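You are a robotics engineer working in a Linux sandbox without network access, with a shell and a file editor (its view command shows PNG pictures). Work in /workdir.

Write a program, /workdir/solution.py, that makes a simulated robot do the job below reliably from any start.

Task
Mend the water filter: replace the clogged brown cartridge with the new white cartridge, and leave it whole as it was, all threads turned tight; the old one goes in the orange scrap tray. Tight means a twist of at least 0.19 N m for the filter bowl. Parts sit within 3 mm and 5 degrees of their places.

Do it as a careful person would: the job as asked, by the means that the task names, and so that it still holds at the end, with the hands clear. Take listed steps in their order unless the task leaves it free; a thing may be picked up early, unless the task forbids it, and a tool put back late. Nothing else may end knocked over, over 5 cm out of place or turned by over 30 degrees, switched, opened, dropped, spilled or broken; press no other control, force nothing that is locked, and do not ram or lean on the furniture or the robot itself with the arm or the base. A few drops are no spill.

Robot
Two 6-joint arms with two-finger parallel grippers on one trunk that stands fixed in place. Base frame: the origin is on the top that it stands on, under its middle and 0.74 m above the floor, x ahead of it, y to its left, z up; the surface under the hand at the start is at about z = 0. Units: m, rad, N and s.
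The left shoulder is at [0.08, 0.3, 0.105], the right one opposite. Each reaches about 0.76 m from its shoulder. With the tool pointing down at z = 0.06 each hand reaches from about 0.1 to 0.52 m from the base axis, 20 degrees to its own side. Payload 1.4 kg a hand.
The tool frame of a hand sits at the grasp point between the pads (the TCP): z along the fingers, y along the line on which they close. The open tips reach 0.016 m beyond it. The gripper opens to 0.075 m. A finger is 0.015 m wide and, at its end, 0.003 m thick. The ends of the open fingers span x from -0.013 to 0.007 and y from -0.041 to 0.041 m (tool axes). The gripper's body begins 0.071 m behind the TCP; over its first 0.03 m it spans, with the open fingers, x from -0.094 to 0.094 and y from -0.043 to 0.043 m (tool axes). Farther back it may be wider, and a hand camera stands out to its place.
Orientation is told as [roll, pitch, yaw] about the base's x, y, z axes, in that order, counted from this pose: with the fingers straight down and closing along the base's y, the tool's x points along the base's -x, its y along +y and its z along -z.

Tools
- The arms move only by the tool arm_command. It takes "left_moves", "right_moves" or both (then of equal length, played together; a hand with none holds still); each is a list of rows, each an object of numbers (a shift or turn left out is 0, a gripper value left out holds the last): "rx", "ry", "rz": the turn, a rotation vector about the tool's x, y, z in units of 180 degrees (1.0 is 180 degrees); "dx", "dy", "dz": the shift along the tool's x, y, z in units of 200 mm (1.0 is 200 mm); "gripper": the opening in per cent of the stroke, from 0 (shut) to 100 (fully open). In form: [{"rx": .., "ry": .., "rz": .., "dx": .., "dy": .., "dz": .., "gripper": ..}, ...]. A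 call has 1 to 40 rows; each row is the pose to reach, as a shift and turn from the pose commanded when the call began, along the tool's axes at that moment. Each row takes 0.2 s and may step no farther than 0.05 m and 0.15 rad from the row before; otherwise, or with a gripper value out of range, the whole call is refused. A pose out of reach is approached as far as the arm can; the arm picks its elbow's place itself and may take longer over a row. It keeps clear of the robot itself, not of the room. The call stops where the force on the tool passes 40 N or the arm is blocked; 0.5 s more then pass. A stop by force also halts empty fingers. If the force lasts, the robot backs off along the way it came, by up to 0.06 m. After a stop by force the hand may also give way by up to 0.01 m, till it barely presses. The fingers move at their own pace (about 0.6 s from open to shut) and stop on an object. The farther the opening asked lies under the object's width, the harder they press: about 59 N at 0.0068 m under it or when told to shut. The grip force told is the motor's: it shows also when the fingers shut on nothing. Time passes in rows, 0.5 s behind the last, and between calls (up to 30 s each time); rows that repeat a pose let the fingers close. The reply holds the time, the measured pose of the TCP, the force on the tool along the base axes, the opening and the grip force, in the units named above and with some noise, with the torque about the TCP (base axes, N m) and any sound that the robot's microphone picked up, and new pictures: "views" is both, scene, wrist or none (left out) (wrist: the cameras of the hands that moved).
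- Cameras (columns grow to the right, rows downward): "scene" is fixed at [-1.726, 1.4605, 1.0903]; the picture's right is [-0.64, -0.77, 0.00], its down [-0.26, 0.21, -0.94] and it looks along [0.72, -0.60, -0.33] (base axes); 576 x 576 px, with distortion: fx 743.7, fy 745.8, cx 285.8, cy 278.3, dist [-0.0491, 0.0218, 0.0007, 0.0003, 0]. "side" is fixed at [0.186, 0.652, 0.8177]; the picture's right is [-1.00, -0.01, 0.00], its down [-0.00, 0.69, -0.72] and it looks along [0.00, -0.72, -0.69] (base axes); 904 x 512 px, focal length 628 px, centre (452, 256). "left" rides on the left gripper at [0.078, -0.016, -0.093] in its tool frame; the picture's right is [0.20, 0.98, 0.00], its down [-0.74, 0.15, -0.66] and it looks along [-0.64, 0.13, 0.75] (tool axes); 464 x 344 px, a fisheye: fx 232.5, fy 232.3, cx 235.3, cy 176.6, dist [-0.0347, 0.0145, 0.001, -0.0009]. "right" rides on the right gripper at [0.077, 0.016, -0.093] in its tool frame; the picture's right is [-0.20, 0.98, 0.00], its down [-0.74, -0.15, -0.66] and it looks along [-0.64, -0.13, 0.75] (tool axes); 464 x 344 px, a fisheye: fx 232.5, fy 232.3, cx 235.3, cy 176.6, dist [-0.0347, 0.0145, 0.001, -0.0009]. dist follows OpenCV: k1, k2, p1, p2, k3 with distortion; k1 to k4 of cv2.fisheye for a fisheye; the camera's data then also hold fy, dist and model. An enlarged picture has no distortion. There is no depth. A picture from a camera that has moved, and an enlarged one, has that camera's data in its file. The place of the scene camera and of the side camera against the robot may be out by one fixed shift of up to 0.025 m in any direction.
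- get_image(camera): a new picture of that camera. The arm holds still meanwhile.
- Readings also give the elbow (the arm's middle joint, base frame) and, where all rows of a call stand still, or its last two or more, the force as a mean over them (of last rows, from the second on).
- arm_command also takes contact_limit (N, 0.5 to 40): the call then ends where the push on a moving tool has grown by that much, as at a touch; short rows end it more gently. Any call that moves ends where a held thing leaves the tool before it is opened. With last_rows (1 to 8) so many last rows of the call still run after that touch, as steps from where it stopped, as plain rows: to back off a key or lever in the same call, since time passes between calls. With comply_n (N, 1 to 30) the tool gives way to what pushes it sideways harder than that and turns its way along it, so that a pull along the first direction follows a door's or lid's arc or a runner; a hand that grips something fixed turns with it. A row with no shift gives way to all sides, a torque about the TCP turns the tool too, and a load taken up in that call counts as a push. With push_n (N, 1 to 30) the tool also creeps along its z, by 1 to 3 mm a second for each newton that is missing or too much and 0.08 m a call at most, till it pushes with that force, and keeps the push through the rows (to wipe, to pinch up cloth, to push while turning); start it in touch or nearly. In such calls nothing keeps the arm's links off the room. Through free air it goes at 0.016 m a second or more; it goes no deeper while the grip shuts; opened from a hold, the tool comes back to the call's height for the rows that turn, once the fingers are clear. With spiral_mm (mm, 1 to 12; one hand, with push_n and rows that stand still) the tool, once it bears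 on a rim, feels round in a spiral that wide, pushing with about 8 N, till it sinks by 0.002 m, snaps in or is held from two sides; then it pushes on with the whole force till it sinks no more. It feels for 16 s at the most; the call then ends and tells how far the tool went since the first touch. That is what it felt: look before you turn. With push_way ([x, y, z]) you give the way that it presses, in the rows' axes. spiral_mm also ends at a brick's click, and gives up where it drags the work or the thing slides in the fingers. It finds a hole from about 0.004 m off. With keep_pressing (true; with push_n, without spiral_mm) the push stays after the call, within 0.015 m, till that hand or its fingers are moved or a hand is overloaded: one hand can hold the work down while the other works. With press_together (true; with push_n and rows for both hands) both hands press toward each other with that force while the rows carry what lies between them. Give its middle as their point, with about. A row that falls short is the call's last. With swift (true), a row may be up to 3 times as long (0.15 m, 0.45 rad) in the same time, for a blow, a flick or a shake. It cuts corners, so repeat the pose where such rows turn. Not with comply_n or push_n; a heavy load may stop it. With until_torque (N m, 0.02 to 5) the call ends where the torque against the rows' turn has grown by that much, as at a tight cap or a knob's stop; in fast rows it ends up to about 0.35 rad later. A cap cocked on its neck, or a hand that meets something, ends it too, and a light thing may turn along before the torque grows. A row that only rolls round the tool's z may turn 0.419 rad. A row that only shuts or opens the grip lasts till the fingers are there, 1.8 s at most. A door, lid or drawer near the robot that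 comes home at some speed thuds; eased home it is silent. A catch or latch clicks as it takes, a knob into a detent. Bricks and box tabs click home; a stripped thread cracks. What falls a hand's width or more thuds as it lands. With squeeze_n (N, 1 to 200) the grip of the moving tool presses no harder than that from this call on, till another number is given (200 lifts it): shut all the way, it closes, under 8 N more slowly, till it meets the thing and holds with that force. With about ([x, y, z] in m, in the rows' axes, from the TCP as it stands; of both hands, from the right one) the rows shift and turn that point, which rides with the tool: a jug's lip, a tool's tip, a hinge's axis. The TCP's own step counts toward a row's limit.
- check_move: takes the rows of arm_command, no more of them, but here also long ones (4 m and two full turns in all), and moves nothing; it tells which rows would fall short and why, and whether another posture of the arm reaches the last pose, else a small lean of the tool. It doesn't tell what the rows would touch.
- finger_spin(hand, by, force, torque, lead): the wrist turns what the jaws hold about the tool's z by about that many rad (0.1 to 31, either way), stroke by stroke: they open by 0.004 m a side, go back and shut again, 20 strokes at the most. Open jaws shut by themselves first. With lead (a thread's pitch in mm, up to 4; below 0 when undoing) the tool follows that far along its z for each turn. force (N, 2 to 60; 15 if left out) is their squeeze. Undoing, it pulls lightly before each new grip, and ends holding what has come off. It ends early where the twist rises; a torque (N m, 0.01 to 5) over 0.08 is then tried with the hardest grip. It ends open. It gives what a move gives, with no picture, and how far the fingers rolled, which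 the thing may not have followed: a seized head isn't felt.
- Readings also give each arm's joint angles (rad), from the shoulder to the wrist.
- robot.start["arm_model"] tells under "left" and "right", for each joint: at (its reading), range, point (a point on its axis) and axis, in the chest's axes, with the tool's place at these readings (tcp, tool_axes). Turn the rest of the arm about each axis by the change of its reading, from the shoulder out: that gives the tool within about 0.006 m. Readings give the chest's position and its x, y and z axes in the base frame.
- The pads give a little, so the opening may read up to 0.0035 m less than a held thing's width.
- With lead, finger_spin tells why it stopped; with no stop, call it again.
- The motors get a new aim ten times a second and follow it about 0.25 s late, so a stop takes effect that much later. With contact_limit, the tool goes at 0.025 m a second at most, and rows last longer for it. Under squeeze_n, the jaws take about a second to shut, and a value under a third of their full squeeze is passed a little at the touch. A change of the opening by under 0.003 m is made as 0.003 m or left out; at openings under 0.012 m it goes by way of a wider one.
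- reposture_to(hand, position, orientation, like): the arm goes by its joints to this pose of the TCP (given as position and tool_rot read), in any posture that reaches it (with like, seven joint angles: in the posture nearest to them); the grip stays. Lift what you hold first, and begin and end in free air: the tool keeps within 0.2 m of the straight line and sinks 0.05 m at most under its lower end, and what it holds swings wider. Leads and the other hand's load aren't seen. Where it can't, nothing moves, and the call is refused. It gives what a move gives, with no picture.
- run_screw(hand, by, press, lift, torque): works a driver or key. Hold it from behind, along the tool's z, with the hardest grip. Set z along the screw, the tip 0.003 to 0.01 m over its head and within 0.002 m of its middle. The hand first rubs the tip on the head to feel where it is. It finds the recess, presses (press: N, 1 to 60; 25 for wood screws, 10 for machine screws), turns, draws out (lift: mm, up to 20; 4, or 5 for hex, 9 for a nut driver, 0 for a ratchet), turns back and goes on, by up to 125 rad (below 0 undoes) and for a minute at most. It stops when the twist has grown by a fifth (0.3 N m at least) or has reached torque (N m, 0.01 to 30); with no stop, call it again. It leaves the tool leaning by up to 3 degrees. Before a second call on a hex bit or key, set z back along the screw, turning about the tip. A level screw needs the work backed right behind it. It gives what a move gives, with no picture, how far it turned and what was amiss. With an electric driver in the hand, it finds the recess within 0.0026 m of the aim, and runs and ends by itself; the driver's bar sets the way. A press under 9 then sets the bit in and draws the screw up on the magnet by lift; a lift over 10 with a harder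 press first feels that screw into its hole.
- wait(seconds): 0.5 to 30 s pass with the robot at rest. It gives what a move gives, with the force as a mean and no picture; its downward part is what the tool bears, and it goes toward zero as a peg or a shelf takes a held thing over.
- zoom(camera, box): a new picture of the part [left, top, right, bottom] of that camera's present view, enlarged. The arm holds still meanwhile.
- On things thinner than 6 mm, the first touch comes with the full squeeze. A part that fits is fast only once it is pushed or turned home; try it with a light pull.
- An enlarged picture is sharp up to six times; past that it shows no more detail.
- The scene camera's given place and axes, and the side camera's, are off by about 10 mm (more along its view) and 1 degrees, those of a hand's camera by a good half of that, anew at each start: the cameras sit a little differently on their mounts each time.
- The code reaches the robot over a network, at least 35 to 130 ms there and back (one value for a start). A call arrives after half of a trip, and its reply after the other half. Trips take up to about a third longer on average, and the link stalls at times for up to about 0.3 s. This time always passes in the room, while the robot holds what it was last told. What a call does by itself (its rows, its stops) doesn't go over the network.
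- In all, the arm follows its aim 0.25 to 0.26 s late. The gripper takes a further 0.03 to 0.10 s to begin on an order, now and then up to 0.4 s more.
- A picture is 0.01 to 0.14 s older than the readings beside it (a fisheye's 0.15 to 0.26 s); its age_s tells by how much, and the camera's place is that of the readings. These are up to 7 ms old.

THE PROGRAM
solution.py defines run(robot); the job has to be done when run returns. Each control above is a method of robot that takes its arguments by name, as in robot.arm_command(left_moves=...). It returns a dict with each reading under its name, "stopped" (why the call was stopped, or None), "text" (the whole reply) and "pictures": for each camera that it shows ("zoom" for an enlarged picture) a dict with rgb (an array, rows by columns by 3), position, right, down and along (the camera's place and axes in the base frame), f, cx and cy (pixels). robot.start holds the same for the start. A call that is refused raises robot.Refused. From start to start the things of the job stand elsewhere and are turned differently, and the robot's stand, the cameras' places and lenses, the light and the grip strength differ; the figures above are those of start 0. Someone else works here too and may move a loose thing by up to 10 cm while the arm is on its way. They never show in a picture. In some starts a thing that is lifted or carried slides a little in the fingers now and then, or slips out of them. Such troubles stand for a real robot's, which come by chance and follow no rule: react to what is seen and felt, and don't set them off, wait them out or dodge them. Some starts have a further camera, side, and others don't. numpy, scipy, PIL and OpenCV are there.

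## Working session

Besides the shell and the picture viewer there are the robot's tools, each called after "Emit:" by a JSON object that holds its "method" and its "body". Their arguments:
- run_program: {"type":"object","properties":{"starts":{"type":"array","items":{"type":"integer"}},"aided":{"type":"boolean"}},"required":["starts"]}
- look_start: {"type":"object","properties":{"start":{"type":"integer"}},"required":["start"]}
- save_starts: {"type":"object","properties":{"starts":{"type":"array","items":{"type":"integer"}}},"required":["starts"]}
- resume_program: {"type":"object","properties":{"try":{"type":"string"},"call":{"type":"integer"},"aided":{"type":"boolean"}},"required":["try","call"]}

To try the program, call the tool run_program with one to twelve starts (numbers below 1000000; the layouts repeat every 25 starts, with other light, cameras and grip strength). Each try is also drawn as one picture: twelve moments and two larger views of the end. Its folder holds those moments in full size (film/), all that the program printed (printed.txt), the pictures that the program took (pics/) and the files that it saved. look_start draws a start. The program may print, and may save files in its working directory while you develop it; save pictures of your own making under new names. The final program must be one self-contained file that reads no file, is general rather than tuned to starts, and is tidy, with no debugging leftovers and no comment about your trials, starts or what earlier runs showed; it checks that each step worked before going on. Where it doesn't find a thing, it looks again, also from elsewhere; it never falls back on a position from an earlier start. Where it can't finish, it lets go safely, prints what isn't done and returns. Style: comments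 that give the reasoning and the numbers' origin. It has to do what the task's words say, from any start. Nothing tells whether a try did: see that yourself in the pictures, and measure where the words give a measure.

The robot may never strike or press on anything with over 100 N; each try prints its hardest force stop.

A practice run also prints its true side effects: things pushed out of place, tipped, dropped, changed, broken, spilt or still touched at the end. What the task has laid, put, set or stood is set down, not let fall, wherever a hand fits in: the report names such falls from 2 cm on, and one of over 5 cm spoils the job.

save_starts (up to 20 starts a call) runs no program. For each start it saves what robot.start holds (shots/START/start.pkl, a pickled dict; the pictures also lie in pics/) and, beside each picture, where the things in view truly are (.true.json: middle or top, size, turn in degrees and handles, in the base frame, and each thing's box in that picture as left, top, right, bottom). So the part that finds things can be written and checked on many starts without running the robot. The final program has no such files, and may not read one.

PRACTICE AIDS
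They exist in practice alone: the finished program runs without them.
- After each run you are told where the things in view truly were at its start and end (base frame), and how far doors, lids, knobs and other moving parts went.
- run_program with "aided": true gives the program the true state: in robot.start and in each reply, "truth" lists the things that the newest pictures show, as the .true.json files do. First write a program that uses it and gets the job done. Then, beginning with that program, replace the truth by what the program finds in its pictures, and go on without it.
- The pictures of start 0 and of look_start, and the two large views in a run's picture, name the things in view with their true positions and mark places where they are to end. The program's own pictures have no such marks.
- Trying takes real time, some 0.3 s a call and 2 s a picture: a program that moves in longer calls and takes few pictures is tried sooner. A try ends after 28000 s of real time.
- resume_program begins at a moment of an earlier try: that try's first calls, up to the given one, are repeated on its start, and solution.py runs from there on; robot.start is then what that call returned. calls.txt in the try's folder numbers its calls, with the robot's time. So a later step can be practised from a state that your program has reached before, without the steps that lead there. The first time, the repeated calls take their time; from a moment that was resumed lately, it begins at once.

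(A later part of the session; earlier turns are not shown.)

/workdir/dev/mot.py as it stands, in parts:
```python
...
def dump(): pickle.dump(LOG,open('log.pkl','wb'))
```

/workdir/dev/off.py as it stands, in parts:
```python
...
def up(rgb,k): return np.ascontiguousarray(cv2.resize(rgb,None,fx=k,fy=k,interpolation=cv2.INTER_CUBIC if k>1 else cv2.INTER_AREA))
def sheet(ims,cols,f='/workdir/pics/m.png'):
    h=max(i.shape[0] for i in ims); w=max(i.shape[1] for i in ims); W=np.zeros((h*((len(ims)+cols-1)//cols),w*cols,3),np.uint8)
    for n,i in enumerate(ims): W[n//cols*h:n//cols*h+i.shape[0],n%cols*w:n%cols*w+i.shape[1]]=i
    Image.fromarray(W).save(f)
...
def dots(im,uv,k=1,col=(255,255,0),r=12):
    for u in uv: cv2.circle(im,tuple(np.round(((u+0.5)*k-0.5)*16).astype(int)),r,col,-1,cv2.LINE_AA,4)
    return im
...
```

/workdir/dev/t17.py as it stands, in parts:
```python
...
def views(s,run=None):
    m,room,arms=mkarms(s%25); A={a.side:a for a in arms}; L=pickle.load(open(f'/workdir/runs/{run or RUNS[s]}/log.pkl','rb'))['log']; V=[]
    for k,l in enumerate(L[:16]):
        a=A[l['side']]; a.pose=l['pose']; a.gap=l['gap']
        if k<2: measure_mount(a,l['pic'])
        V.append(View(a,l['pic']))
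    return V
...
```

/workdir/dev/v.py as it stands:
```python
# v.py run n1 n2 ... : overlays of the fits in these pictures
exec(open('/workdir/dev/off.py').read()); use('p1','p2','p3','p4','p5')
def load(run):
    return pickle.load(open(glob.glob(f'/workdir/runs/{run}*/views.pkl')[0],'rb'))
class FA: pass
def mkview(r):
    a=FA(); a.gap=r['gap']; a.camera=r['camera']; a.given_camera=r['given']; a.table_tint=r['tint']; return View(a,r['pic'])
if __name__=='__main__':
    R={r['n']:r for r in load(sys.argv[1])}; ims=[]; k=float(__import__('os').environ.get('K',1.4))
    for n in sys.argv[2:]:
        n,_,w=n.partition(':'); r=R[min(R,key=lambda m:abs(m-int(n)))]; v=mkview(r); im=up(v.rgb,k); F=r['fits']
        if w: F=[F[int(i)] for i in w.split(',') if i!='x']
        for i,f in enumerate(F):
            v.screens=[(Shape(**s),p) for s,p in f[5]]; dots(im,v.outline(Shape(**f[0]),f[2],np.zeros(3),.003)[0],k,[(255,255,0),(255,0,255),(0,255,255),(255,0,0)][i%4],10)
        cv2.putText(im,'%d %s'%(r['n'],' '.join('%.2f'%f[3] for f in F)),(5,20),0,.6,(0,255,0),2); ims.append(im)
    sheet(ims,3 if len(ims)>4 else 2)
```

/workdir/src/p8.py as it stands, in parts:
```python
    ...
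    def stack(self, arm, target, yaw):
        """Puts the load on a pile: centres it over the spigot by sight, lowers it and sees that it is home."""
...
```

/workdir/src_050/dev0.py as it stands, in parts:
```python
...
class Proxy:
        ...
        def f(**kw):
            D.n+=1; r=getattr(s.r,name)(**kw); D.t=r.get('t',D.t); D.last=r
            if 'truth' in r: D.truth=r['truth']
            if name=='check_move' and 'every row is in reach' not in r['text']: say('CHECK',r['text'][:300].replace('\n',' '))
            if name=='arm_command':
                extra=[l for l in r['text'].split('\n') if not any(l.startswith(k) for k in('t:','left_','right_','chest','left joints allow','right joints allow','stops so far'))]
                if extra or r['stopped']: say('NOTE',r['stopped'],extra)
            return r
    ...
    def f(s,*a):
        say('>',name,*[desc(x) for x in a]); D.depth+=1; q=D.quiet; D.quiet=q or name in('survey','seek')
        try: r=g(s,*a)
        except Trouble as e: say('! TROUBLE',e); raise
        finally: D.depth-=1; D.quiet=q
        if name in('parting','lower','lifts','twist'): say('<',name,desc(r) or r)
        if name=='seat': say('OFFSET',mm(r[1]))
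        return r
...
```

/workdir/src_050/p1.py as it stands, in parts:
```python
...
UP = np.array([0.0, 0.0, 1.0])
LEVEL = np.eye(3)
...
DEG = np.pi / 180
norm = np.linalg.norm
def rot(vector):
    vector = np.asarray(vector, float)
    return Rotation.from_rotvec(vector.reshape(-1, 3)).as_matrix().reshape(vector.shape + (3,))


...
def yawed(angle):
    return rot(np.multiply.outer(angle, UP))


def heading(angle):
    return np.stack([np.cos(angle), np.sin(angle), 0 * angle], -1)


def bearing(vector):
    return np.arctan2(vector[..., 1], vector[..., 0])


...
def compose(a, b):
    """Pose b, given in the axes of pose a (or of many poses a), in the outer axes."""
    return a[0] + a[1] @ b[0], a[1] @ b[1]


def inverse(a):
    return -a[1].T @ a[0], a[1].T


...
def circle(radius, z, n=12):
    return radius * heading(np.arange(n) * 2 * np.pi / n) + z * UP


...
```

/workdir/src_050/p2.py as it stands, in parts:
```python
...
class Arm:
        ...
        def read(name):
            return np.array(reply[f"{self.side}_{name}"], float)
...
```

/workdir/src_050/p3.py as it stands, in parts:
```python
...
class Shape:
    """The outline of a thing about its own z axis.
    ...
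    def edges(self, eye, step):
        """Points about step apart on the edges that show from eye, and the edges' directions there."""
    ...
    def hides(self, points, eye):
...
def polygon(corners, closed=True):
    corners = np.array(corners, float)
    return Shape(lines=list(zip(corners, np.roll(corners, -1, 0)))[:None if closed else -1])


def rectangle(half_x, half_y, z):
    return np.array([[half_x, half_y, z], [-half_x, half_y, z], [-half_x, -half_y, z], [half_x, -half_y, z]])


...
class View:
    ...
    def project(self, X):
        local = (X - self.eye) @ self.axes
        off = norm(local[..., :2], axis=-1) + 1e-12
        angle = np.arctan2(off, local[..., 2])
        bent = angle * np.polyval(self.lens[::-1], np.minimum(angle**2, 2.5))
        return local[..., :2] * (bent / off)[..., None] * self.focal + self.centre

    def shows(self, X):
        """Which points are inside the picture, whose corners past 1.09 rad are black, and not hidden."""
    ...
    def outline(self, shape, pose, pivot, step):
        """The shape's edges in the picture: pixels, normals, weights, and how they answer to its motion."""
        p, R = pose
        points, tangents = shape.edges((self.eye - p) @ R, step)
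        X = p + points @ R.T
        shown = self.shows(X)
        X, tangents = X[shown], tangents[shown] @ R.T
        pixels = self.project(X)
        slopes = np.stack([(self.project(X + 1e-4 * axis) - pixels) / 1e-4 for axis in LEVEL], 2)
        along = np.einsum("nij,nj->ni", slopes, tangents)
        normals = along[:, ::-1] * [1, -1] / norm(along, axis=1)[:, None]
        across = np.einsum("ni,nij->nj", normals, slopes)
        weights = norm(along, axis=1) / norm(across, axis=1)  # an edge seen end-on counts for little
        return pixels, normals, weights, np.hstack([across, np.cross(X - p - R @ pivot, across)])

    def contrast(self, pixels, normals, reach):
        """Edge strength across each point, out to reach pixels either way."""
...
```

View /workdir/pics/m.png

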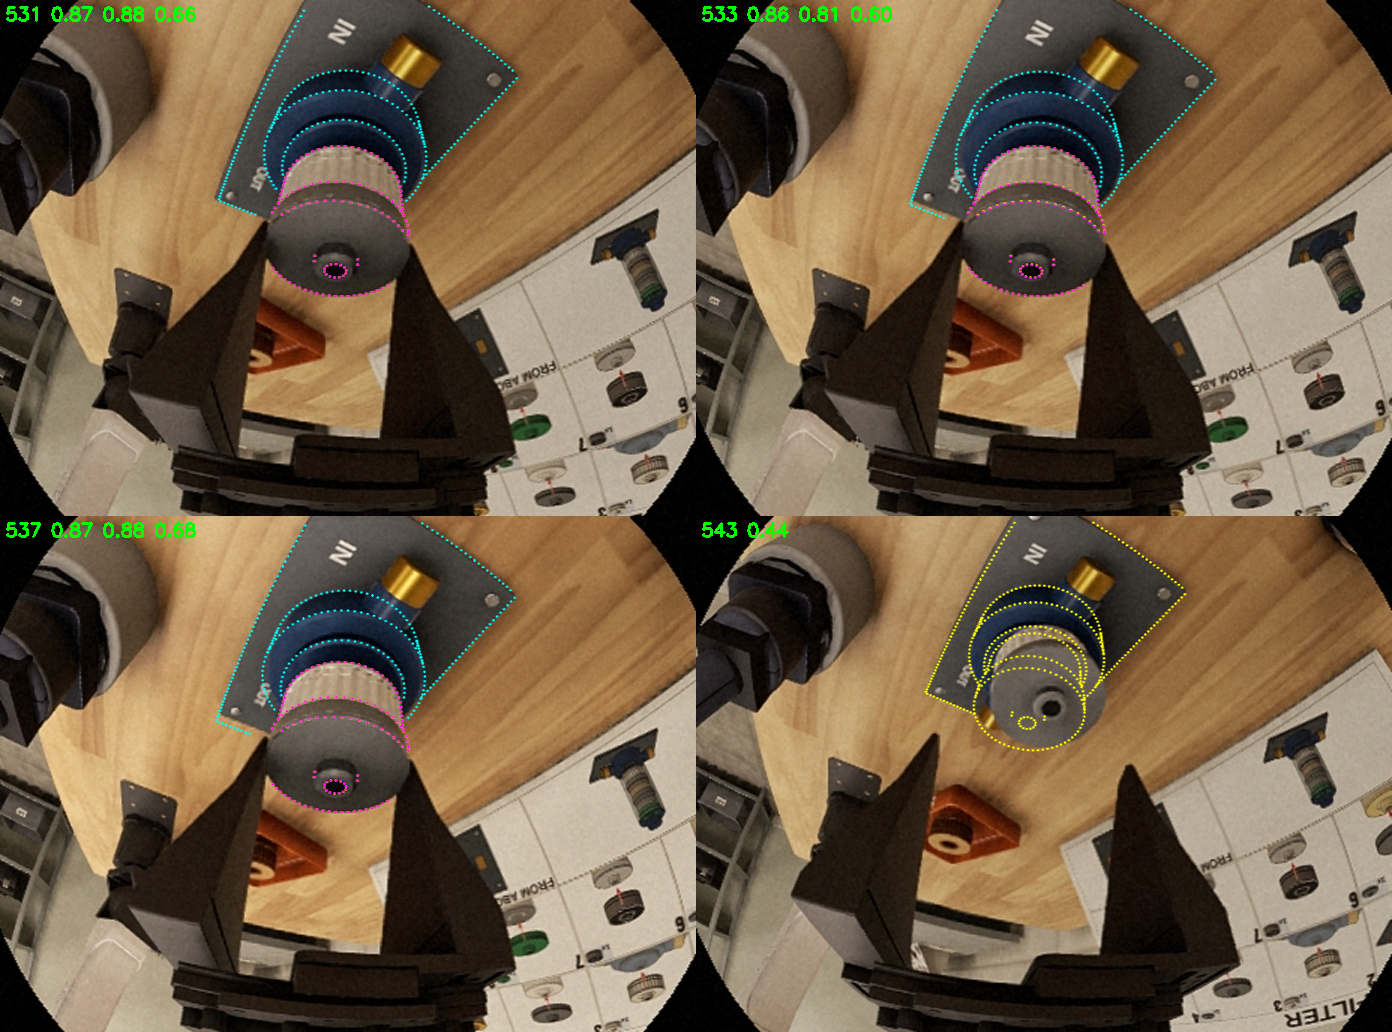

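```bash
cd /workdir; cat > /tmp/z.py <<'E'
import sys; sys.argv=['x']
exec(open('/workdir/dev/v.py').read().split("if __name__")[0])
R={r['n']:r for r in load('050_start238')}; ims=[]
for n in (521,527,531,533):
    r=R[n]; v=mkview(r); k=3.4; im=up(v.rgb,k); f=r['fits'][2]
    v.screens=[(Shape(**s),p) for s,p in f[5]]
    dots(im,v.outline(Shape(**f[0]),f[2],np.zeros(3),.005)[0],k,(0,255,255),10)
    im=im[:int(190*k),int(130*k):int(360*k)]
    ims.append(np.ascontiguousarray((255*(im/255.)**0.6).astype(np.uint8)))
sheet(ims,2)
print([t for t in R[531]['truth'] if 'whit' in t['name']]); print(set(t['name'] for t in R[531]['truth']))
E
python3 /tmp/z.py; cat dev/off.py
```

```text
[{'name': 'white cartridge', 'centre': [0.165, 0.029, 0.071], 'size': [0.052, 0.052, 0.032], 'yaw': 116.0, 'tilt': 2, 'foot_top_z': [0.054, 0.088]}]
{'mesh screen', 'filter leaflet', 'orange scrap tray', 'white cartridge', 'resin cartridge', 'top strainer', 'filter bowl', 'clogged brown cartridge', 'carbon cartridge'}
import sys,json,glob,pickle,time
def use(*fs):
    for f in fs: exec(compile(open(f'/workdir/src/{f}.py').read(),f,'exec'),globals())
def truth(s):
    T={}
    for f in glob.glob(f'/workdir/shots/{s%25}/pics/*.true.json'):
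        for t in json.load(open(f))['things']:
            if 'centre' in t: T[t['name']]=(np.array(t['centre'][:2]+[0.]),np.radians(t['yaw']))
    return dict(filter=T['filter bowl'],white=T['white cartridge'],tray=T['orange scrap tray'],leaflet=T['filter leaflet'])
class Fake:
    def __init__(s,n): s.start=pickle.load(open(f'/workdir/shots/{n}/start.pkl','rb'))
from PIL import Image
def up(rgb,k): return np.ascontiguousarray(cv2.resize(rgb,None,fx=k,fy=k,interpolation=cv2.INTER_CUBIC if k>1 else cv2.INTER_AREA))
def sheet(ims,cols,f='/workdir/pics/m.png'):
    h=max(i.shape[0] for i in ims); w=max(i.shape[1] for i in ims); W=np.zeros((h*((len(ims)+cols-1)//cols),w*cols,3),np.uint8)
    for n,i in enumerate(ims): W[n//cols*h:n//cols*h+i.shape[0],n%cols*w:n%cols*w+i.shape[1]]=i
    Image.fromarray(W).save(f)
import numpy as np
np.set_printoptions(precision=4,suppress=True,linewidth=200)
class Mock(Fake):
    """perfect kinematics, blank pictures"""
    class Refused(Exception): pass
    def __init__(s,n):
        super().__init__(n); s.t=0; s.calls=0; s.fr=1; s.Q={}; s.R={}
        s.P={k:(np.array(s.start[k+'_position'],float),Rotation.from_euler('xyz',s.start[k+'_tool_rot']).as_matrix()@DOWN) for k in('left','right')}; s.G={k:.075 for k in s.P}
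    def reply(s):
        r=dict(stopped=None,text='',t=s.t,pictures={})
        for k,(p,R) in {**s.P,**s.R}.items(): r.update({k+'_position':p,k+'_tool_rot':Rotation.from_matrix(R@DOWN).as_euler('xyz'),k+'_ft_force':[0,0,0],k+'_torque':[0,0,0],k+'_finger_gap':s.G[k]})
        return r
    def arm_command(s,**kw):
        s.calls+=1; n=0
        for k in s.P:
            rows=kw.get(k+'_moves')
            if not rows: continue
            assert len(rows)<=40; a=last=s.P[k]; n=len(rows)
            for r in rows:
                P=compose(a,(np.array([r.get(x,0) for x in('dx','dy','dz')])*.2,rot(np.array([r.get(x,0) for x in('rx','ry','rz')])*np.pi)))
                assert norm(P[0]-last[0])<=.05 and norm(rotvec(P[1]@last[1].T))<=.15,('step',norm(P[0]-last[0]),norm(rotvec(P[1]@last[1].T))); last=P
                if 'gripper' in r: s.G[k]=r['gripper']*.00075
                if s.fr:
                    foot=np.array(s.start['arm_model'][k]['point'][0])*[1,1,0]; qa=solve_arm(foot,*P)[0]; f=s.fr*np.array([.2,.24,.2,.75,.68,.75])*DEG
                    s.Q[k]=np.clip(s.Q.get(k,qa),qa-f,qa+f); s.R[k]=tool_at(foot,s.Q[k])
            s.P[k]=last
        s.t+=.2*n+.7
        return s.reply()
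    def check_move(s,**kw): return dict(text='every row is in reach')
    def get_image(s,camera): return dict(pictures={camera:s.start['pictures'][camera]},text='')
    def wait(s,seconds): return s.reply()
def mkarms(s):
    m=Mock(s); room=fixtures(); arms=[Arm(m,h,room) for h in ('left','right')]; arms[0].other,arms[1].other=arms[::-1]; return m,room,arms
def dots(im,uv,k=1,col=(255,255,0),r=12):
    for u in uv: cv2.circle(im,tuple(np.round(((u+0.5)*k-0.5)*16).astype(int)),r,col,-1,cv2.LINE_AA,4)
    return im
def overlay(v,shape,pose,im=None,k=1,col=(255,255,0),step=.003):
    im=up(v.rgb,k) if im is None else im
    return dots(im,v.outline(shape,pose,np.zeros(3),step)[0],k,col)
def maskim(v):
    g=np.stack(np.meshgrid(np.linspace(-1.1,1.1,400),np.linspace(-.8,.8,300)),-1).reshape(-1,2); t=norm(g,axis=1)[:,None]
    X=v.eye+np.c_[g/t*np.sin(t),np.cos(t)]@v.axes.T; sh=v.shows(X); im=v.rgb.copy(); uv=np.rint(v.project(X[~sh])).astype(int)
    ok=(uv>=0).all(1)&(uv<[464,344]).all(1); uv=uv[ok][::3]; im[uv[:,1],uv[:,0]]=(0,255,255); return im
```

View /workdir/pics/m.png

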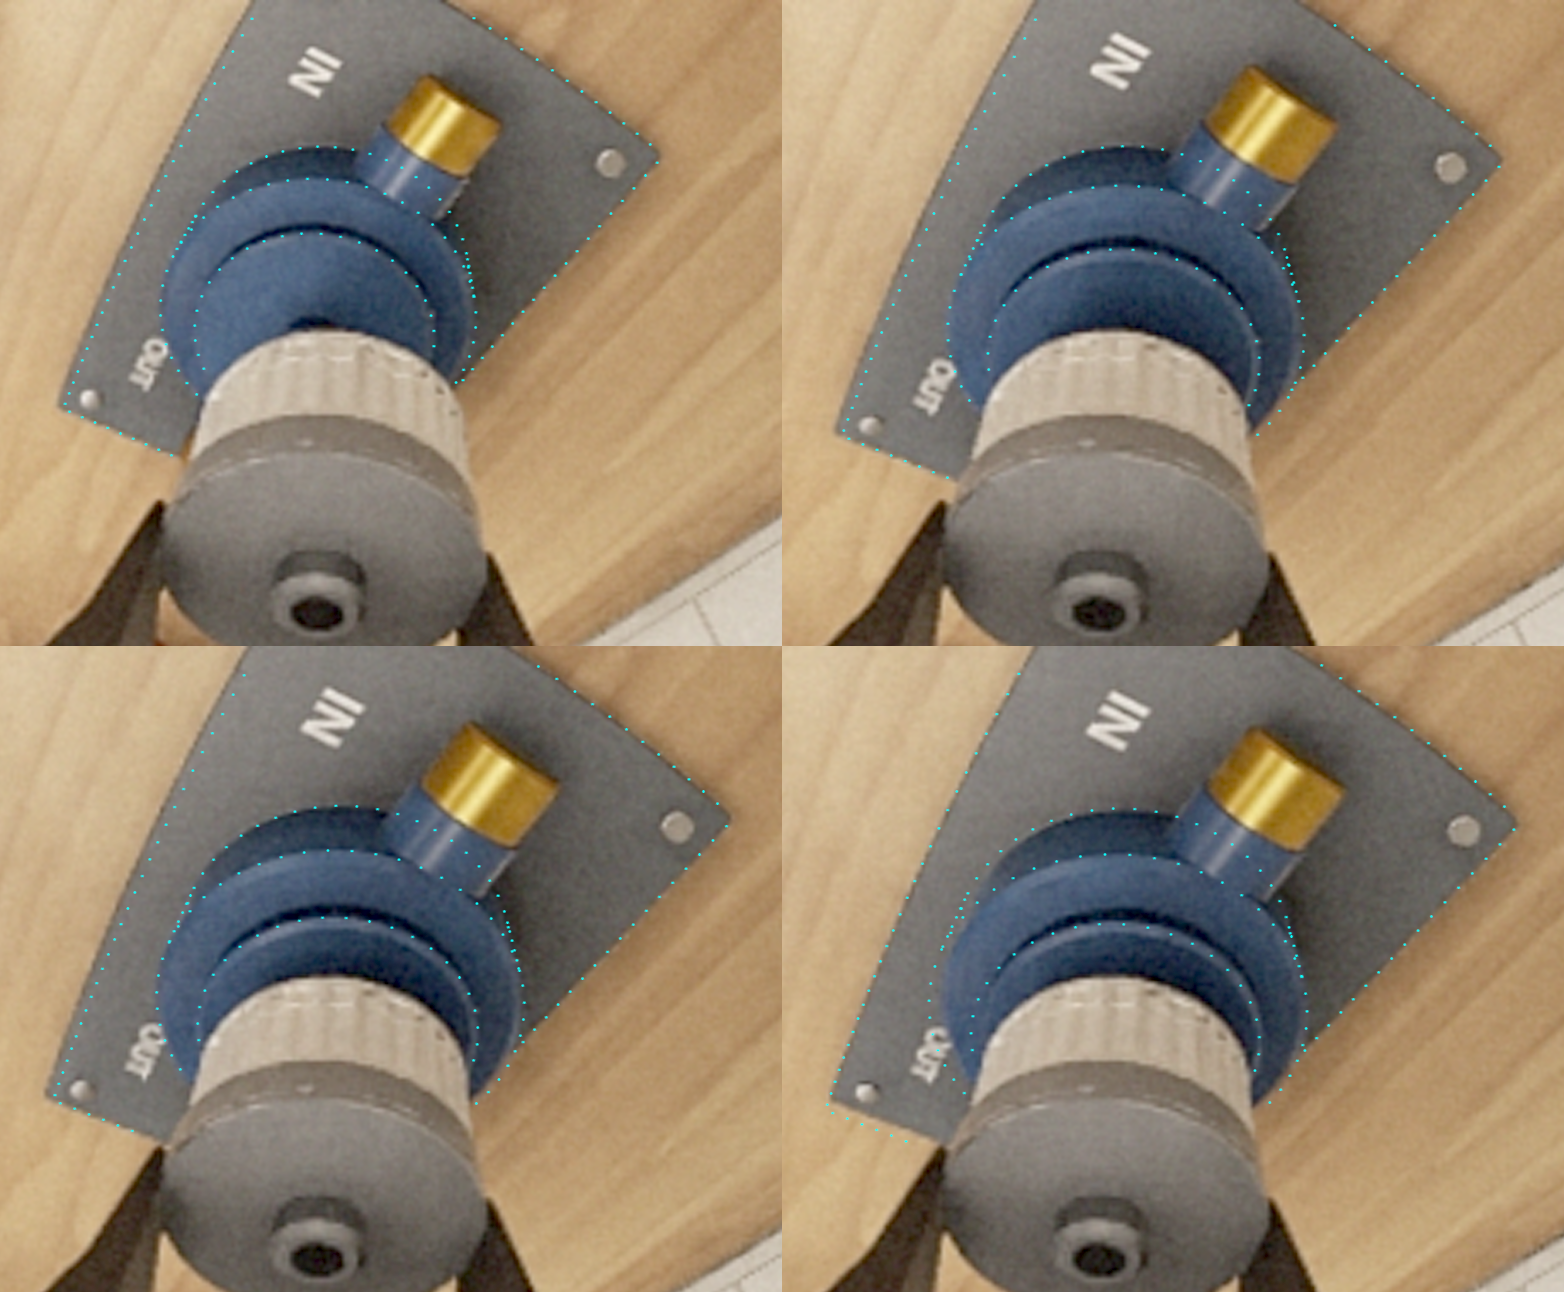

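```bash
cd /workdir; cat > dev/plate.py <<'E'
import sys
exec(open('/workdir/dev/v.py').read().split("if __name__")[0])
# offsets of each plate edge from the model, with the pose from the logged fit refined on drums only
for run in sorted(glob.glob('/workdir/runs/050*/views.pkl')):
    V=pickle.load(open(run,'rb')); out=[]
    for r in V:
        for f in r['fits']:
            S=Shape(**f[0])
            if len(S.sides)==4 and f[3]>0.62 and f is r['fits'][-1] and len(S.drums)>=3 :
                v=mkview(r); v.screens=[(Shape(**s),p) for s,p in f[5]]
                pose=f[2]; row=[]
                for i,sd in enumerate(S.sides):
                    best=[]
                    a,b,h=sd; nrm=np.cross(b-a,UP); nrm/=norm(nrm)
                    ds=np.arange(-6,6.1,0.25)/1000
                    for d in ds:
                        px,nr,w,_=v.outline(Shape(drums=S.drums,sides=[(a+d*nrm,b+d*nrm,h)]),pose,np.zeros(3),.003)
                        best.append(v.contrast(px,nr,0)[:,0].mean() if len(px)>12 else 0)
                    eye=(v.eye-pose[0])@pose[1]
                    row.append((ds[np.argmax(best)]*1000 if max(best)>0.03 else np.nan)); row.append(nrm@(eye-a)*1000)
                out.append(row+[bearing(pose[1][:,0])/DEG])
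        if len(out)>400: break
    out=np.array(out); out=out[::max(1,len(out)//5)]
    print(run.split('/')[-2]); 
    for o in out: print('   ',' '.join('%5.1f(%4d)'%(o[2*i],o[2*i+1]) for i in range(4)),'yaw %d'%o[-1])
E
time python3 dev/plate.py 2>&1 | head -90
```

```text
050_start237
      nan(  98)   nan( -23)   0.0(-203)   0.5(-144) yaw 89
      nan(  62)   nan( -37)   0.5(-167)   0.0(-130) yaw 90
      1.2(  -5)   nan(  20)   0.2( -99)  -0.2(-188) yaw 91
      1.0(  -7)   nan(  18)   0.5( -97)   0.2(-186) yaw 91
      nan(-106)   nan(  38)   2.5(   1)   0.5(-206) yaw 89
050_start238
      nan(  18)   nan(  87)   nan(-123)   0.0(-255) yaw -89
      nan(  -9)   nan(  42)   nan( -95)   nan(-210) yaw -88
      nan(  -8)   nan(  37)   nan( -96)   2.5(-205) yaw -88
      1.0(-112)   nan(  31)   nan(   7)   0.5(-199) yaw -91
      0.2(-100)   1.5(  13)   2.5(  -4)   0.5(-181) yaw -90
      0.0( -95)   0.0(   5)   0.2(  -9)   nan(-173) yaw -89
050_start239
      1.2( -23)   nan(  69)   2.5( -81)   nan(-237) yaw -86
      0.2( -40)   nan(  32)   5.8( -64)   nan(-200) yaw -90
      nan( -99)   nan(  25)   nan(  -5)   nan(-193) yaw -93
      nan(-101)   nan(  25)   nan(  -3)   nan(-193) yaw -93
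      nan(-130)   nan(   3)   nan(  25)  -0.2(-171) yaw -93
      nan(-131)   nan(   3)   nan(  26)  -0.2(-171) yaw -93
050_start240
     -0.2(-180)  -0.5(-199)   nan(  75)   nan(  31) yaw -86
      0.2(-149)   0.0(-169)   nan(  44)   nan(   1) yaw -87
      nan(-102)   nan(-206)   nan(  -2)   nan(  38) yaw -86
      0.8(-100)   0.5(-196)   1.2(  -4)   nan(  28) yaw -86
      3.0(  18)   0.0(-241)   nan(-123)   nan(  73) yaw -87
      0.5(   7)   0.5(-204)   nan(-112)   nan(  36) yaw -89
050_start241
      4.8( -63)   nan(-245)   0.8( -41)   nan(  77) yaw 89
      5.0( -53)   nan(-208)   0.5( -51)   nan(  40) yaw 90
      0.5(  10)   1.2(-193)   0.2(-115)   nan(  25) yaw 86
      2.0(   0)   0.0(-170)   0.5(-104)   2.0(   2) yaw 86
      nan(  40)   0.0(-166)   0.2(-145)   nan(  -1) yaw 86
      nan(  37)   0.2(-168)   0.2(-142)   nan(   0) yaw 87
050_start242
      1.0( -34)   nan(  45)   3.0( -70)   nan(-213) yaw -87
      0.8( -40)   nan(  36)   3.5( -64)   nan(-204) yaw -88
      0.0(-102)   nan(  28)   1.5(  -2)   0.8(-196) yaw -91
      0.2( -99)   nan(  19)   0.8(  -5)   0.2(-187) yaw -91
      1.2(-136)   nan(  15)   nan(  31)   0.0(-183) yaw -90
      0.2(-129)   nan(  10)   nan(  24)   0.2(-178) yaw -89
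050_start243
      nan(-114)   0.0(-256)   nan(   9)   nan(  88) yaw 90
      1.0(  28)   0.8(-219)   0.2(-133)   nan(  51) yaw 88
      1.2(   7)   0.2(-189)   0.2(-112)   nan(  21) yaw 88
      2.8(  10)   0.5(-191)   0.0(-115)   nan(  23) yaw 90
      nan(  43)   0.2(-166)   0.2(-148)   nan(  -1) yaw 88
      nan(  40)   0.2(-171)   0.0(-145)   nan(   3) yaw 90
050_start244
      nan(  29)   nan(  81)   nan(-134)   nan(-249) yaw 89
      nan(  14)   nan(  40)   nan(-119)   nan(-208) yaw 89
      0.5( -47)   nan(  49)   2.2( -57)   nan(-217) yaw 90
      nan( -48)   nan(  52)   nan( -56)   nan(-220) yaw 91
      nan( -88)   nan(  47)   nan( -16)   nan(-215) yaw 90
      nan( -88)   nan(  47)   nan( -16)   nan(-215) yaw 91
050_start245
      nan(-142)   nan(-251)   nan(  37)   nan(  83) yaw -87
      nan(-124)   nan(-207)   nan(  19)   nan(  39) yaw -87
      2.8( -60)   nan(-233)   0.5( -44)   nan(  65) yaw -87
      nan( -60)   nan(-222)   nan( -44)   nan(  54) yaw -87
      nan( -19)   nan(-222)   nan( -85)   nan(  54) yaw -87
      nan( -20)   nan(-222)   nan( -84)   nan(  54) yaw -88
050_start246
      nan(  65)   nan(  25)   0.2(-170)   0.0(-193) yaw 91
      nan(  40)   nan(   0)   0.2(-145)   0.0(-167) yaw 91
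      nan(  -3)   nan(  40)   nan(-101)   nan(-208) yaw 92
      1.2(  -6)   nan(  26)   0.5( -98)   0.5(-194) yaw 93
      0.5(  -5)   nan(  36)   1.0( -99)   nan(-204) yaw 92
      0.0( -60)   nan(  43)   4.5( -44)   nan(-211) yaw 94
050_start247
      nan(-144)   nan(-244)   nan(  39)   nan(  76) yaw -86
      nan(-120)   nan(-199)   nan(  15)   nan(  31) yaw -86
      1.0(-145)   0.2( -86)   2.5(  40)   0.0( -81) yaw -87
      nan(   2)  -0.2(-256)   nan(-107)   nan(  88) yaw -89
      nan( -14)   nan(-215)   nan( -90)   nan(  47) yaw -88
050_start248
      0.2(-181)   0.0(-133)   nan(  76)   nan( -34) yaw -87
      0.0(-168)   nan(-126)   nan(  63)   nan( -41) yaw -87
      0.5(-101)   0.0(-187)   1.0(  -3)   nan(  19) yaw -86
      0.2(-103)   0.2(-188)   1.0(  -1)   nan(  20) yaw -87
      0.0(-105)  -1.0(-197)   0.2(   0)   nan(  29) yaw -87
      4.5( -11)   nan(-200)   nan( -93)   nan(  32) yaw -86
real	3m8.049s
user	3m6.753s
sys	0m0.955s
```

```bash
cd /workdir; cat > dev/plate2.py <<'E'
import sys
exec(open('/workdir/dev/v.py').read().split("if __name__")[0])
ims=[]
for run in sorted(glob.glob('/workdir/runs/050*/views.pkl')):
    V=pickle.load(open(run,'rb')); C=[]
    for r in V:
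        F=[f for f in r['fits'] if len(f[0]['sides'])==4 and len(f[0]['drums'])==3]
        if F:
            f=max(F,key=lambda f:f[3]); C.append((f[4]*f[3],r,f))
    if not C: continue
    _,r,f=max(C,key=lambda c:c[0]); v=mkview(r); S=Shape(**f[0]); v.screens=[(Shape(**s),p) for s,p in f[5]]
    pose=f[2]
    if pose[1][1,0]<0: pose=pose[0],pose[1]@yawed(np.pi)
    k=2.2; xs=np.arange(-100,100,1/k)/1000; ys=np.arange(75,-75,-1/k)/1000
    X=np.stack([*np.meshgrid(xs,ys),np.full((len(ys),len(xs)),.006)],-1)
    uv=v.project(pose[0]+X@pose[1].T).astype(np.float32); im=cv2.remap(v.rgb,uv,None,cv2.INTER_CUBIC)
    im=np.ascontiguousarray((255*(im/255.)**0.6).astype(np.uint8))
    P=lambda x,y:np.array([(x+100)*k,(75-y)*k])
    dots(im,[P(x,s*52.5) for x in range(-84,85,8) for s in(1,-1)]+[P(s*84,y) for y in range(-48,49,8) for s in(1,-1)]+[P(40*np.cos(a),40*np.sin(a)) for a in np.arange(0,6.3,.3)],1,(0,255,255),12)
    e=(v.eye-pose[0])@pose[1]*1000
    cv2.putText(im,'%s %d e%d,%d,%d'%(run.split('/')[-2][-3:],r['n'],*e),(5,20),0,.55,(0,255,0),2); ims.append(im)
sheet(ims,3)
E
time python3 dev/plate2.py
```

```text
real	0m2.946s
user	0m2.297s
sys	0m0.743s
```

View /workdir/pics/m.png

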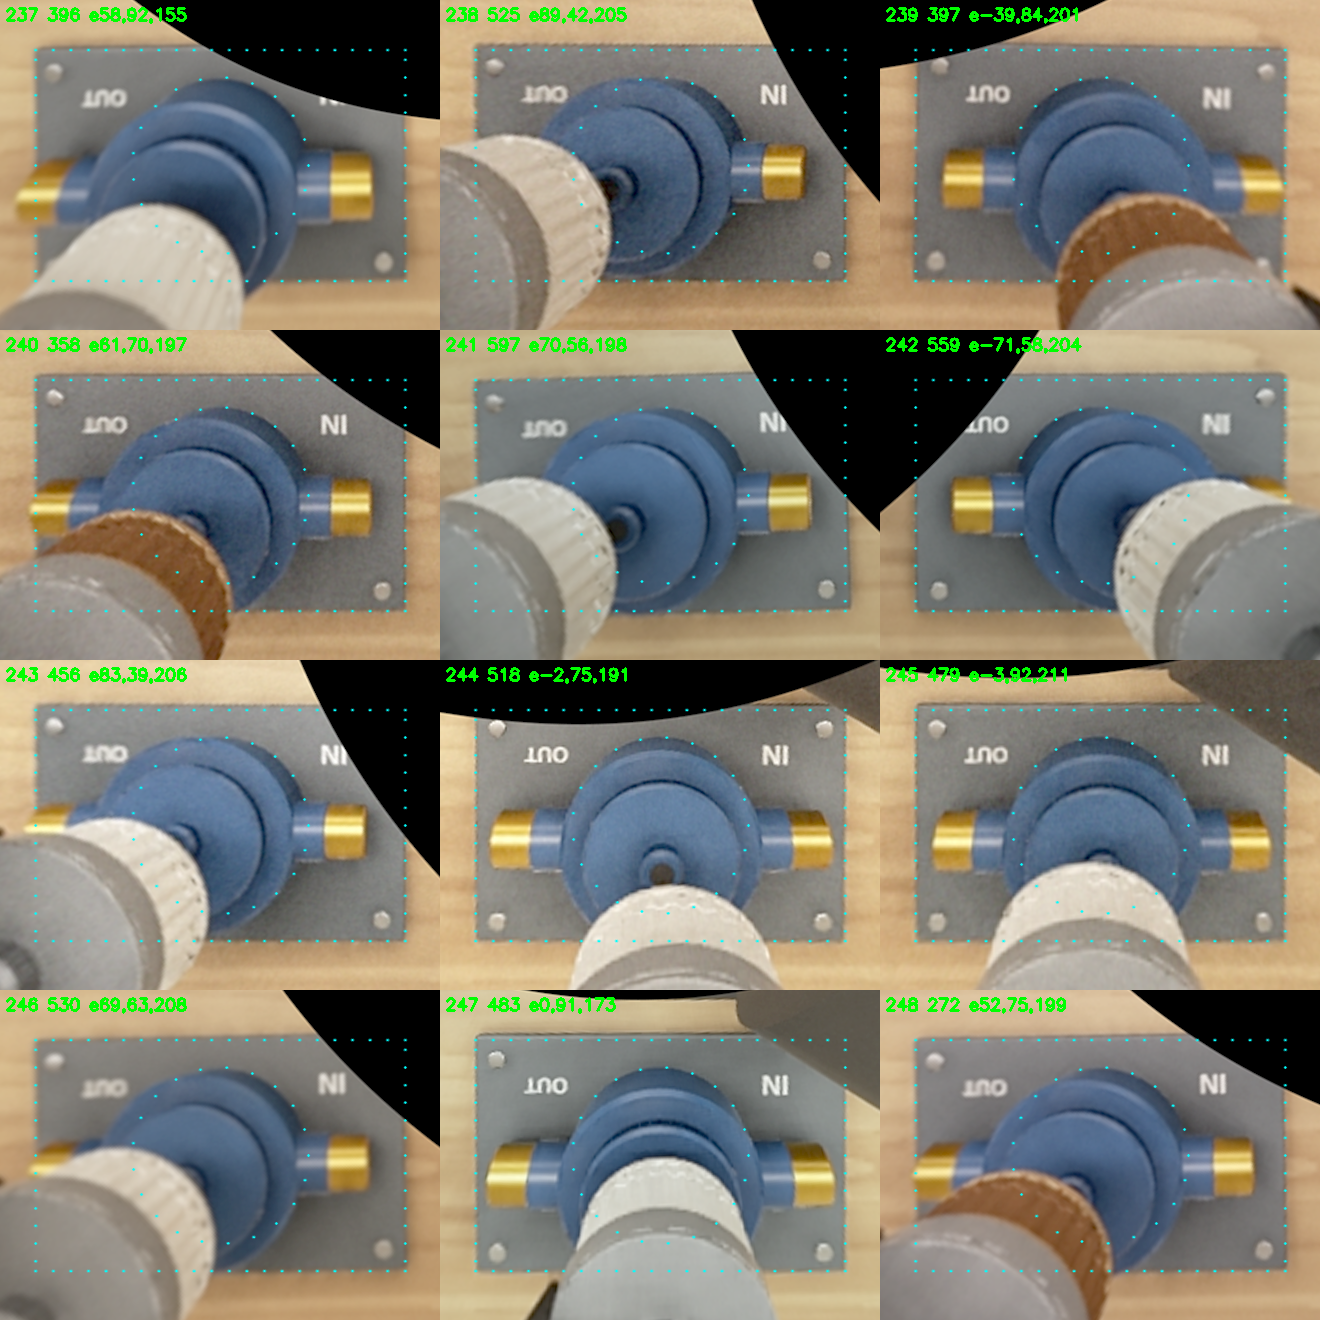

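```bash
cd /workdir; cat > dev/plate3.py <<'E'
import sys
exec(open('/workdir/dev/v.py').read().split("if __name__")[0])
rng=np.random.default_rng(0); items=[]
for run in sorted(glob.glob('/workdir/runs/0[45]*/views.pkl')):
    V=pickle.load(open(run,'rb')); C={}
    for r in V:
        F=[f for f in r['fits'] if len(f[0]['sides'])==4 and f[3]>0.55]
        if F:
            f=max(F,key=lambda f:f[3]); C.setdefault(len(f[0]['rings']),[]).append((r,f))
    for k,c in C.items():
        for i in rng.choice(len(c),min(len(c),4),replace=False):
            r,f=c[i]; items.append(({k:v for k,v in r.items() if k not in('fits','truth')},f,run.split('/')[-2]))
pickle.dump(items,open('/tmp/base_items.pkl','wb')); print(len(items)); 
import collections; print(collections.Counter((len(f[0]['rings']),len(f[0]['drums'])) for r,f,_ in items))
E
python3 dev/plate3.py
cat > dev/plate4.py <<'E'
import sys
exec(open('/workdir/dev/v.py').read().split("if __name__")[0])
items=pickle.load(open('/tmp/base_items.pkl','rb'))
names='hx hy t r1 zf z1 r2 z2'.split(); P=np.array([85,55,3.5,40,4,32,29.3,40])/1000
def groups(P):
    hx,hy,t,r1,zf,z1,r2,z2=P
    return [Shape(sides=[(a,b,t) for a,b in polygon(rectangle(hx,hy,0)).lines]),Shape(rings=[(r1,zf)]),Shape(rings=[(r1,z1)]),Shape(walls=[(r1,0.006,0.03)]),Shape(rings=[(r2,z2)])]
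def pts(P,eye):
    hx,hy,t,r1,zf,z1,r2,z2=P; X=[];T=[];G=[]
    for a,b in polygon(rectangle(hx,hy,0)).lines:
        n=100 if abs(a[1]-b[1])<1e-6 else 66; h=t*(np.cross(b-a,UP)@(eye-a)<0.0)
        X.append(a+h*UP+np.outer((np.arange(n)+.5)/n,b-a)); T.append(np.tile((b-a)/norm(b-a),(n,1))); G+= [0]*n
    for g,(r,z,n) in enumerate(((r1,zf,160),(r1,z1,160),(r2,z2,120))):
        c=circle(r,z,n); X.append(c); T.append(np.cross(UP,c)/r); G+=[g+1]*n
    fl=np.arccos(min(r1/norm(eye[:2]),1))
    for s in r1*heading(bearing(eye)+np.array([fl,-fl])):
        X.append(s+np.linspace(.007,.03,15)[:,None]*UP); T.append(np.tile(UP,(15,1))); G+=[4]*15
    return np.vstack(X),np.vstack(T),np.array(G)
Vs=[]
for r,f,run in items:
    v=mkview(r); v.screens=[(Shape(**s),p) for s,p in f[5]]; S=f[0]
    rest=Shape(drums=S['drums'][2:],rings=S['rings'][3:],walls=S['walls'][1:],tubes=S['tubes'])
    Vs.append([v,rest,f[2],f[2]])
for it in range(14):
    H=np.eye(8)*1e5; g=np.zeros(8); keep=[]; st=np.zeros((6,4))
    for V in Vs:
        v,rest,pose,pose0=V; p,R=pose; eye=(v.eye-p)@R
        X,T,G=pts(P,eye); dX=np.stack([(pts(P+1e-6*e,eye)[0]-X)/1e-6 for e in np.eye(8)],2).clip(-2,2)
        X2,T2=rest.edges(eye,.0015); X=np.vstack([X,X2]); T=np.vstack([T,T2]); G=np.r_[G,[5]*len(X2)]; dX=np.vstack([dX,np.zeros((len(X2),3,8))])
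        hide=rest+Shape([(P[3],P[4],P[5]),(P[6]-.0003,P[5],P[7])])
        W=p+X@R.T; ok=~hide.hides(X,eye)&v.shows(W); W,T,G,dX=W[ok],T[ok]@R.T,G[ok],np.einsum('ij,njk->nik',R,dX[ok])
        px=v.project(W); sl=np.stack([(v.project(W+1e-4*a)-px)/1e-4 for a in LEVEL],2); al=np.einsum('nij,nj->ni',sl,T)
        nr=al[:,::-1]*[1,-1]/norm(al,axis=1)[:,None]; ac=np.einsum('ni,nij->nj',nr,sl); w=norm(al,axis=1)/norm(ac,axis=1)
        reach=5 if it<4 else 3; E=v.contrast(px,nr,reach); steps=np.arange(-reach,reach+1); each=np.arange(len(px))
        k=np.argmax(E*np.exp(-.5*(steps/reach)**2),1).clip(1,2*reach-1); b,pk,a=(E[each,k+d] for d in(-1,0,1))
        found=(pk>=np.maximum(b,a))*w*pk**2/(pk**2+.03**2); off=steps[k]+(.5*(b-a)/np.minimum(b-2*pk+a,-1e-6)).clip(-1,1)
        ww=found/(1+(off/(2 if it<4 else 1))**2)**2
        A=np.hstack([ac,np.cross(W-p,ac)]); B=np.einsum('ni,nik->nk',ac,dX)
        AA=(A.T*ww)@A+np.diag([1e5]*3+[1e3]*3); AB=(A.T*ww)@B; Ai=np.linalg.inv(AA); ao=(A.T*ww)@off
        H+=(B.T*ww)@B-AB.T@Ai@AB; g+=(B.T*ww)@off-AB.T@Ai@ao; keep.append((Ai,AB,ao))
        for q in range(6): m=G==q; st[q]+=[w[m].sum(),(found*(abs(off)<1.2))[m].sum(),ww[m].sum(),(ww*off**2)[m].sum()]
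    d=np.linalg.solve(H,g)*(it>0)*1.5; P=P+d
    for V,(Ai,AB,ao) in zip(Vs,keep):
        m=Ai@(ao-AB@d/1.5)*1.3; V[2]=V[2][0]+m[:3],rot(m[3:])@V[2][1]
    print(it,dict(zip(names,(P*1000).round(2).tolist())),'match',(st[:,1]/st[:,0]).round(2),'rms',np.sqrt(st[:,3]/st[:,2]).round(2),flush=True)
D=np.array([np.r_[compose(inverse(V[3]),V[2])[0]+compose(inverse(V[3]),V[2])[1]@(0.042*UP)-0.042*UP,len(V[1].rings)] for V in Vs])
for k in np.unique(D[:,3]): m=D[:,3]==k; print(k,m.sum(),(D[m,:3].mean(0)*1000).round(2),(D[m,:3].std(0)*1000).round(2))
E
time python3 dev/plate4.py
```

```text
229
Counter({(4, 3): 60, (8, 5): 57, (7, 6): 56, (16, 9): 56})
0 {'hx': 85.0, 'hy': 55.0, 't': 3.5, 'r1': 40.0, 'zf': 4.0, 'z1': 32.0, 'r2': 29.3, 'z2': 40.0} match [0.7  0.57 0.75 0.66 0.66 0.75] rms [0.76 0.9  0.58 0.55 0.71 0.6 ]
1 {'hx': 84.8, 'hy': 54.64, 't': 5.0, 'r1': 39.69, 'zf': 6.84, 'z1': 31.33, 'r2': 29.08, 'z2': 39.44} match [0.89 0.67 0.75 0.66 0.69 0.75] rms [0.39 0.73 0.6  0.57 0.68 0.6 ]
2 {'hx': 84.64, 'hy': 54.59, 't': 5.0, 'r1': 39.67, 'zf': 6.0, 'z1': 31.38, 'r2': 28.94, 'z2': 39.28} match [0.93 0.71 0.8  0.67 0.72 0.75] rms [0.27 0.52 0.54 0.57 0.67 0.59]
3 {'hx': 84.66, 'hy': 54.59, 't': 5.04, 'r1': 39.67, 'zf': 6.19, 'z1': 31.39, 'r2': 28.85, 'z2': 39.13} match [0.93 0.72 0.8  0.67 0.71 0.75] rms [0.24 0.46 0.53 0.58 0.68 0.59]
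4 {'hx': 84.65, 'hy': 54.6, 't': 5.16, 'r1': 39.71, 'zf': 6.36, 'z1': 31.47, 'r2': 28.97, 'z2': 39.29} match [0.93 0.71 0.77 0.71 0.67 0.75] rms [0.17 0.28 0.36 0.34 0.44 0.38]
5 {'hx': 84.65, 'hy': 54.59, 't': 5.18, 'r1': 39.73, 'zf': 6.42, 'z1': 31.49, 'r2': 29.04, 'z2': 39.39} match [0.93 0.71 0.78 0.72 0.66 0.75] rms [0.16 0.28 0.35 0.33 0.44 0.37]
6 {'hx': 84.65, 'hy': 54.6, 't': 5.19, 'r1': 39.74, 'zf': 6.43, 'z1': 31.49, 'r2': 29.09, 'z2': 39.48} match [0.93 0.71 0.78 0.73 0.66 0.75] rms [0.16 0.28 0.35 0.32 0.44 0.37]
7 {'hx': 84.66, 'hy': 54.6, 't': 5.18, 'r1': 39.74, 'zf': 6.43, 'z1': 31.49, 'r2': 29.13, 'z2': 39.54} match [0.93 0.71 0.78 0.73 0.66 0.75] rms [0.15 0.28 0.35 0.32 0.44 0.37]
8 {'hx': 84.66, 'hy': 54.6, 't': 5.18, 'r1': 39.75, 'zf': 6.43, 'z1': 31.49, 'r2': 29.16, 'z2': 39.58} match [0.93 0.71 0.78 0.74 0.66 0.75] rms [0.16 0.28 0.35 0.32 0.43 0.37]
9 {'hx': 84.66, 'hy': 54.61, 't': 5.17, 'r1': 39.75, 'zf': 6.43, 'z1': 31.49, 'r2': 29.17, 'z2': 39.61} match [0.93 0.71 0.78 0.74 0.66 0.75] rms [0.15 0.28 0.35 0.32 0.43 0.37]
10 {'hx': 84.66, 'hy': 54.61, 't': 5.17, 'r1': 39.75, 'zf': 6.43, 'z1': 31.48, 'r2': 29.19, 'z2': 39.64} match [0.93 0.71 0.77 0.74 0.66 0.75] rms [0.16 0.28 0.35 0.32 0.43 0.37]
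11 {'hx': 84.67, 'hy': 54.61, 't': 5.16, 'r1': 39.75, 'zf': 6.43, 'z1': 31.49, 'r2': 29.2, 'z2': 39.65} match [0.93 0.71 0.77 0.74 0.66 0.75] rms [0.15 0.28 0.35 0.32 0.43 0.37]
12 {'hx': 84.67, 'hy': 54.61, 't': 5.17, 'r1': 39.75, 'zf': 6.43, 'z1': 31.48, 'r2': 29.21, 'z2': 39.67} match [0.93 0.71 0.77 0.74 0.66 0.75] rms [0.16 0.28 0.35 0.32 0.43 0.37]
13 {'hx': 84.67, 'hy': 54.61, 't': 5.17, 'r1': 39.76, 'zf': 6.44, 'z1': 31.49, 'r2': 29.21, 'z2': 39.67} match [0.93 0.71 0.77 0.74 0.66 0.75] rms [0.15 0.28 0.35 0.32 0.43 0.37]
1.0 60 [ 0.02  0.08 -0.8 ] [0.4  0.33 1.07]
4.0 56 [-0.02  0.02  0.01] [0.51 0.52 0.09]
5.0 57 [ 0.01  0.03 -0.24] [0.28 0.21 0.37]
13.0 56 [-0.29 -0.12 -0.08] [0.96 0.67 0.26]
real	0m29.402s
user	0m29.097s
sys	0m0.457s
```

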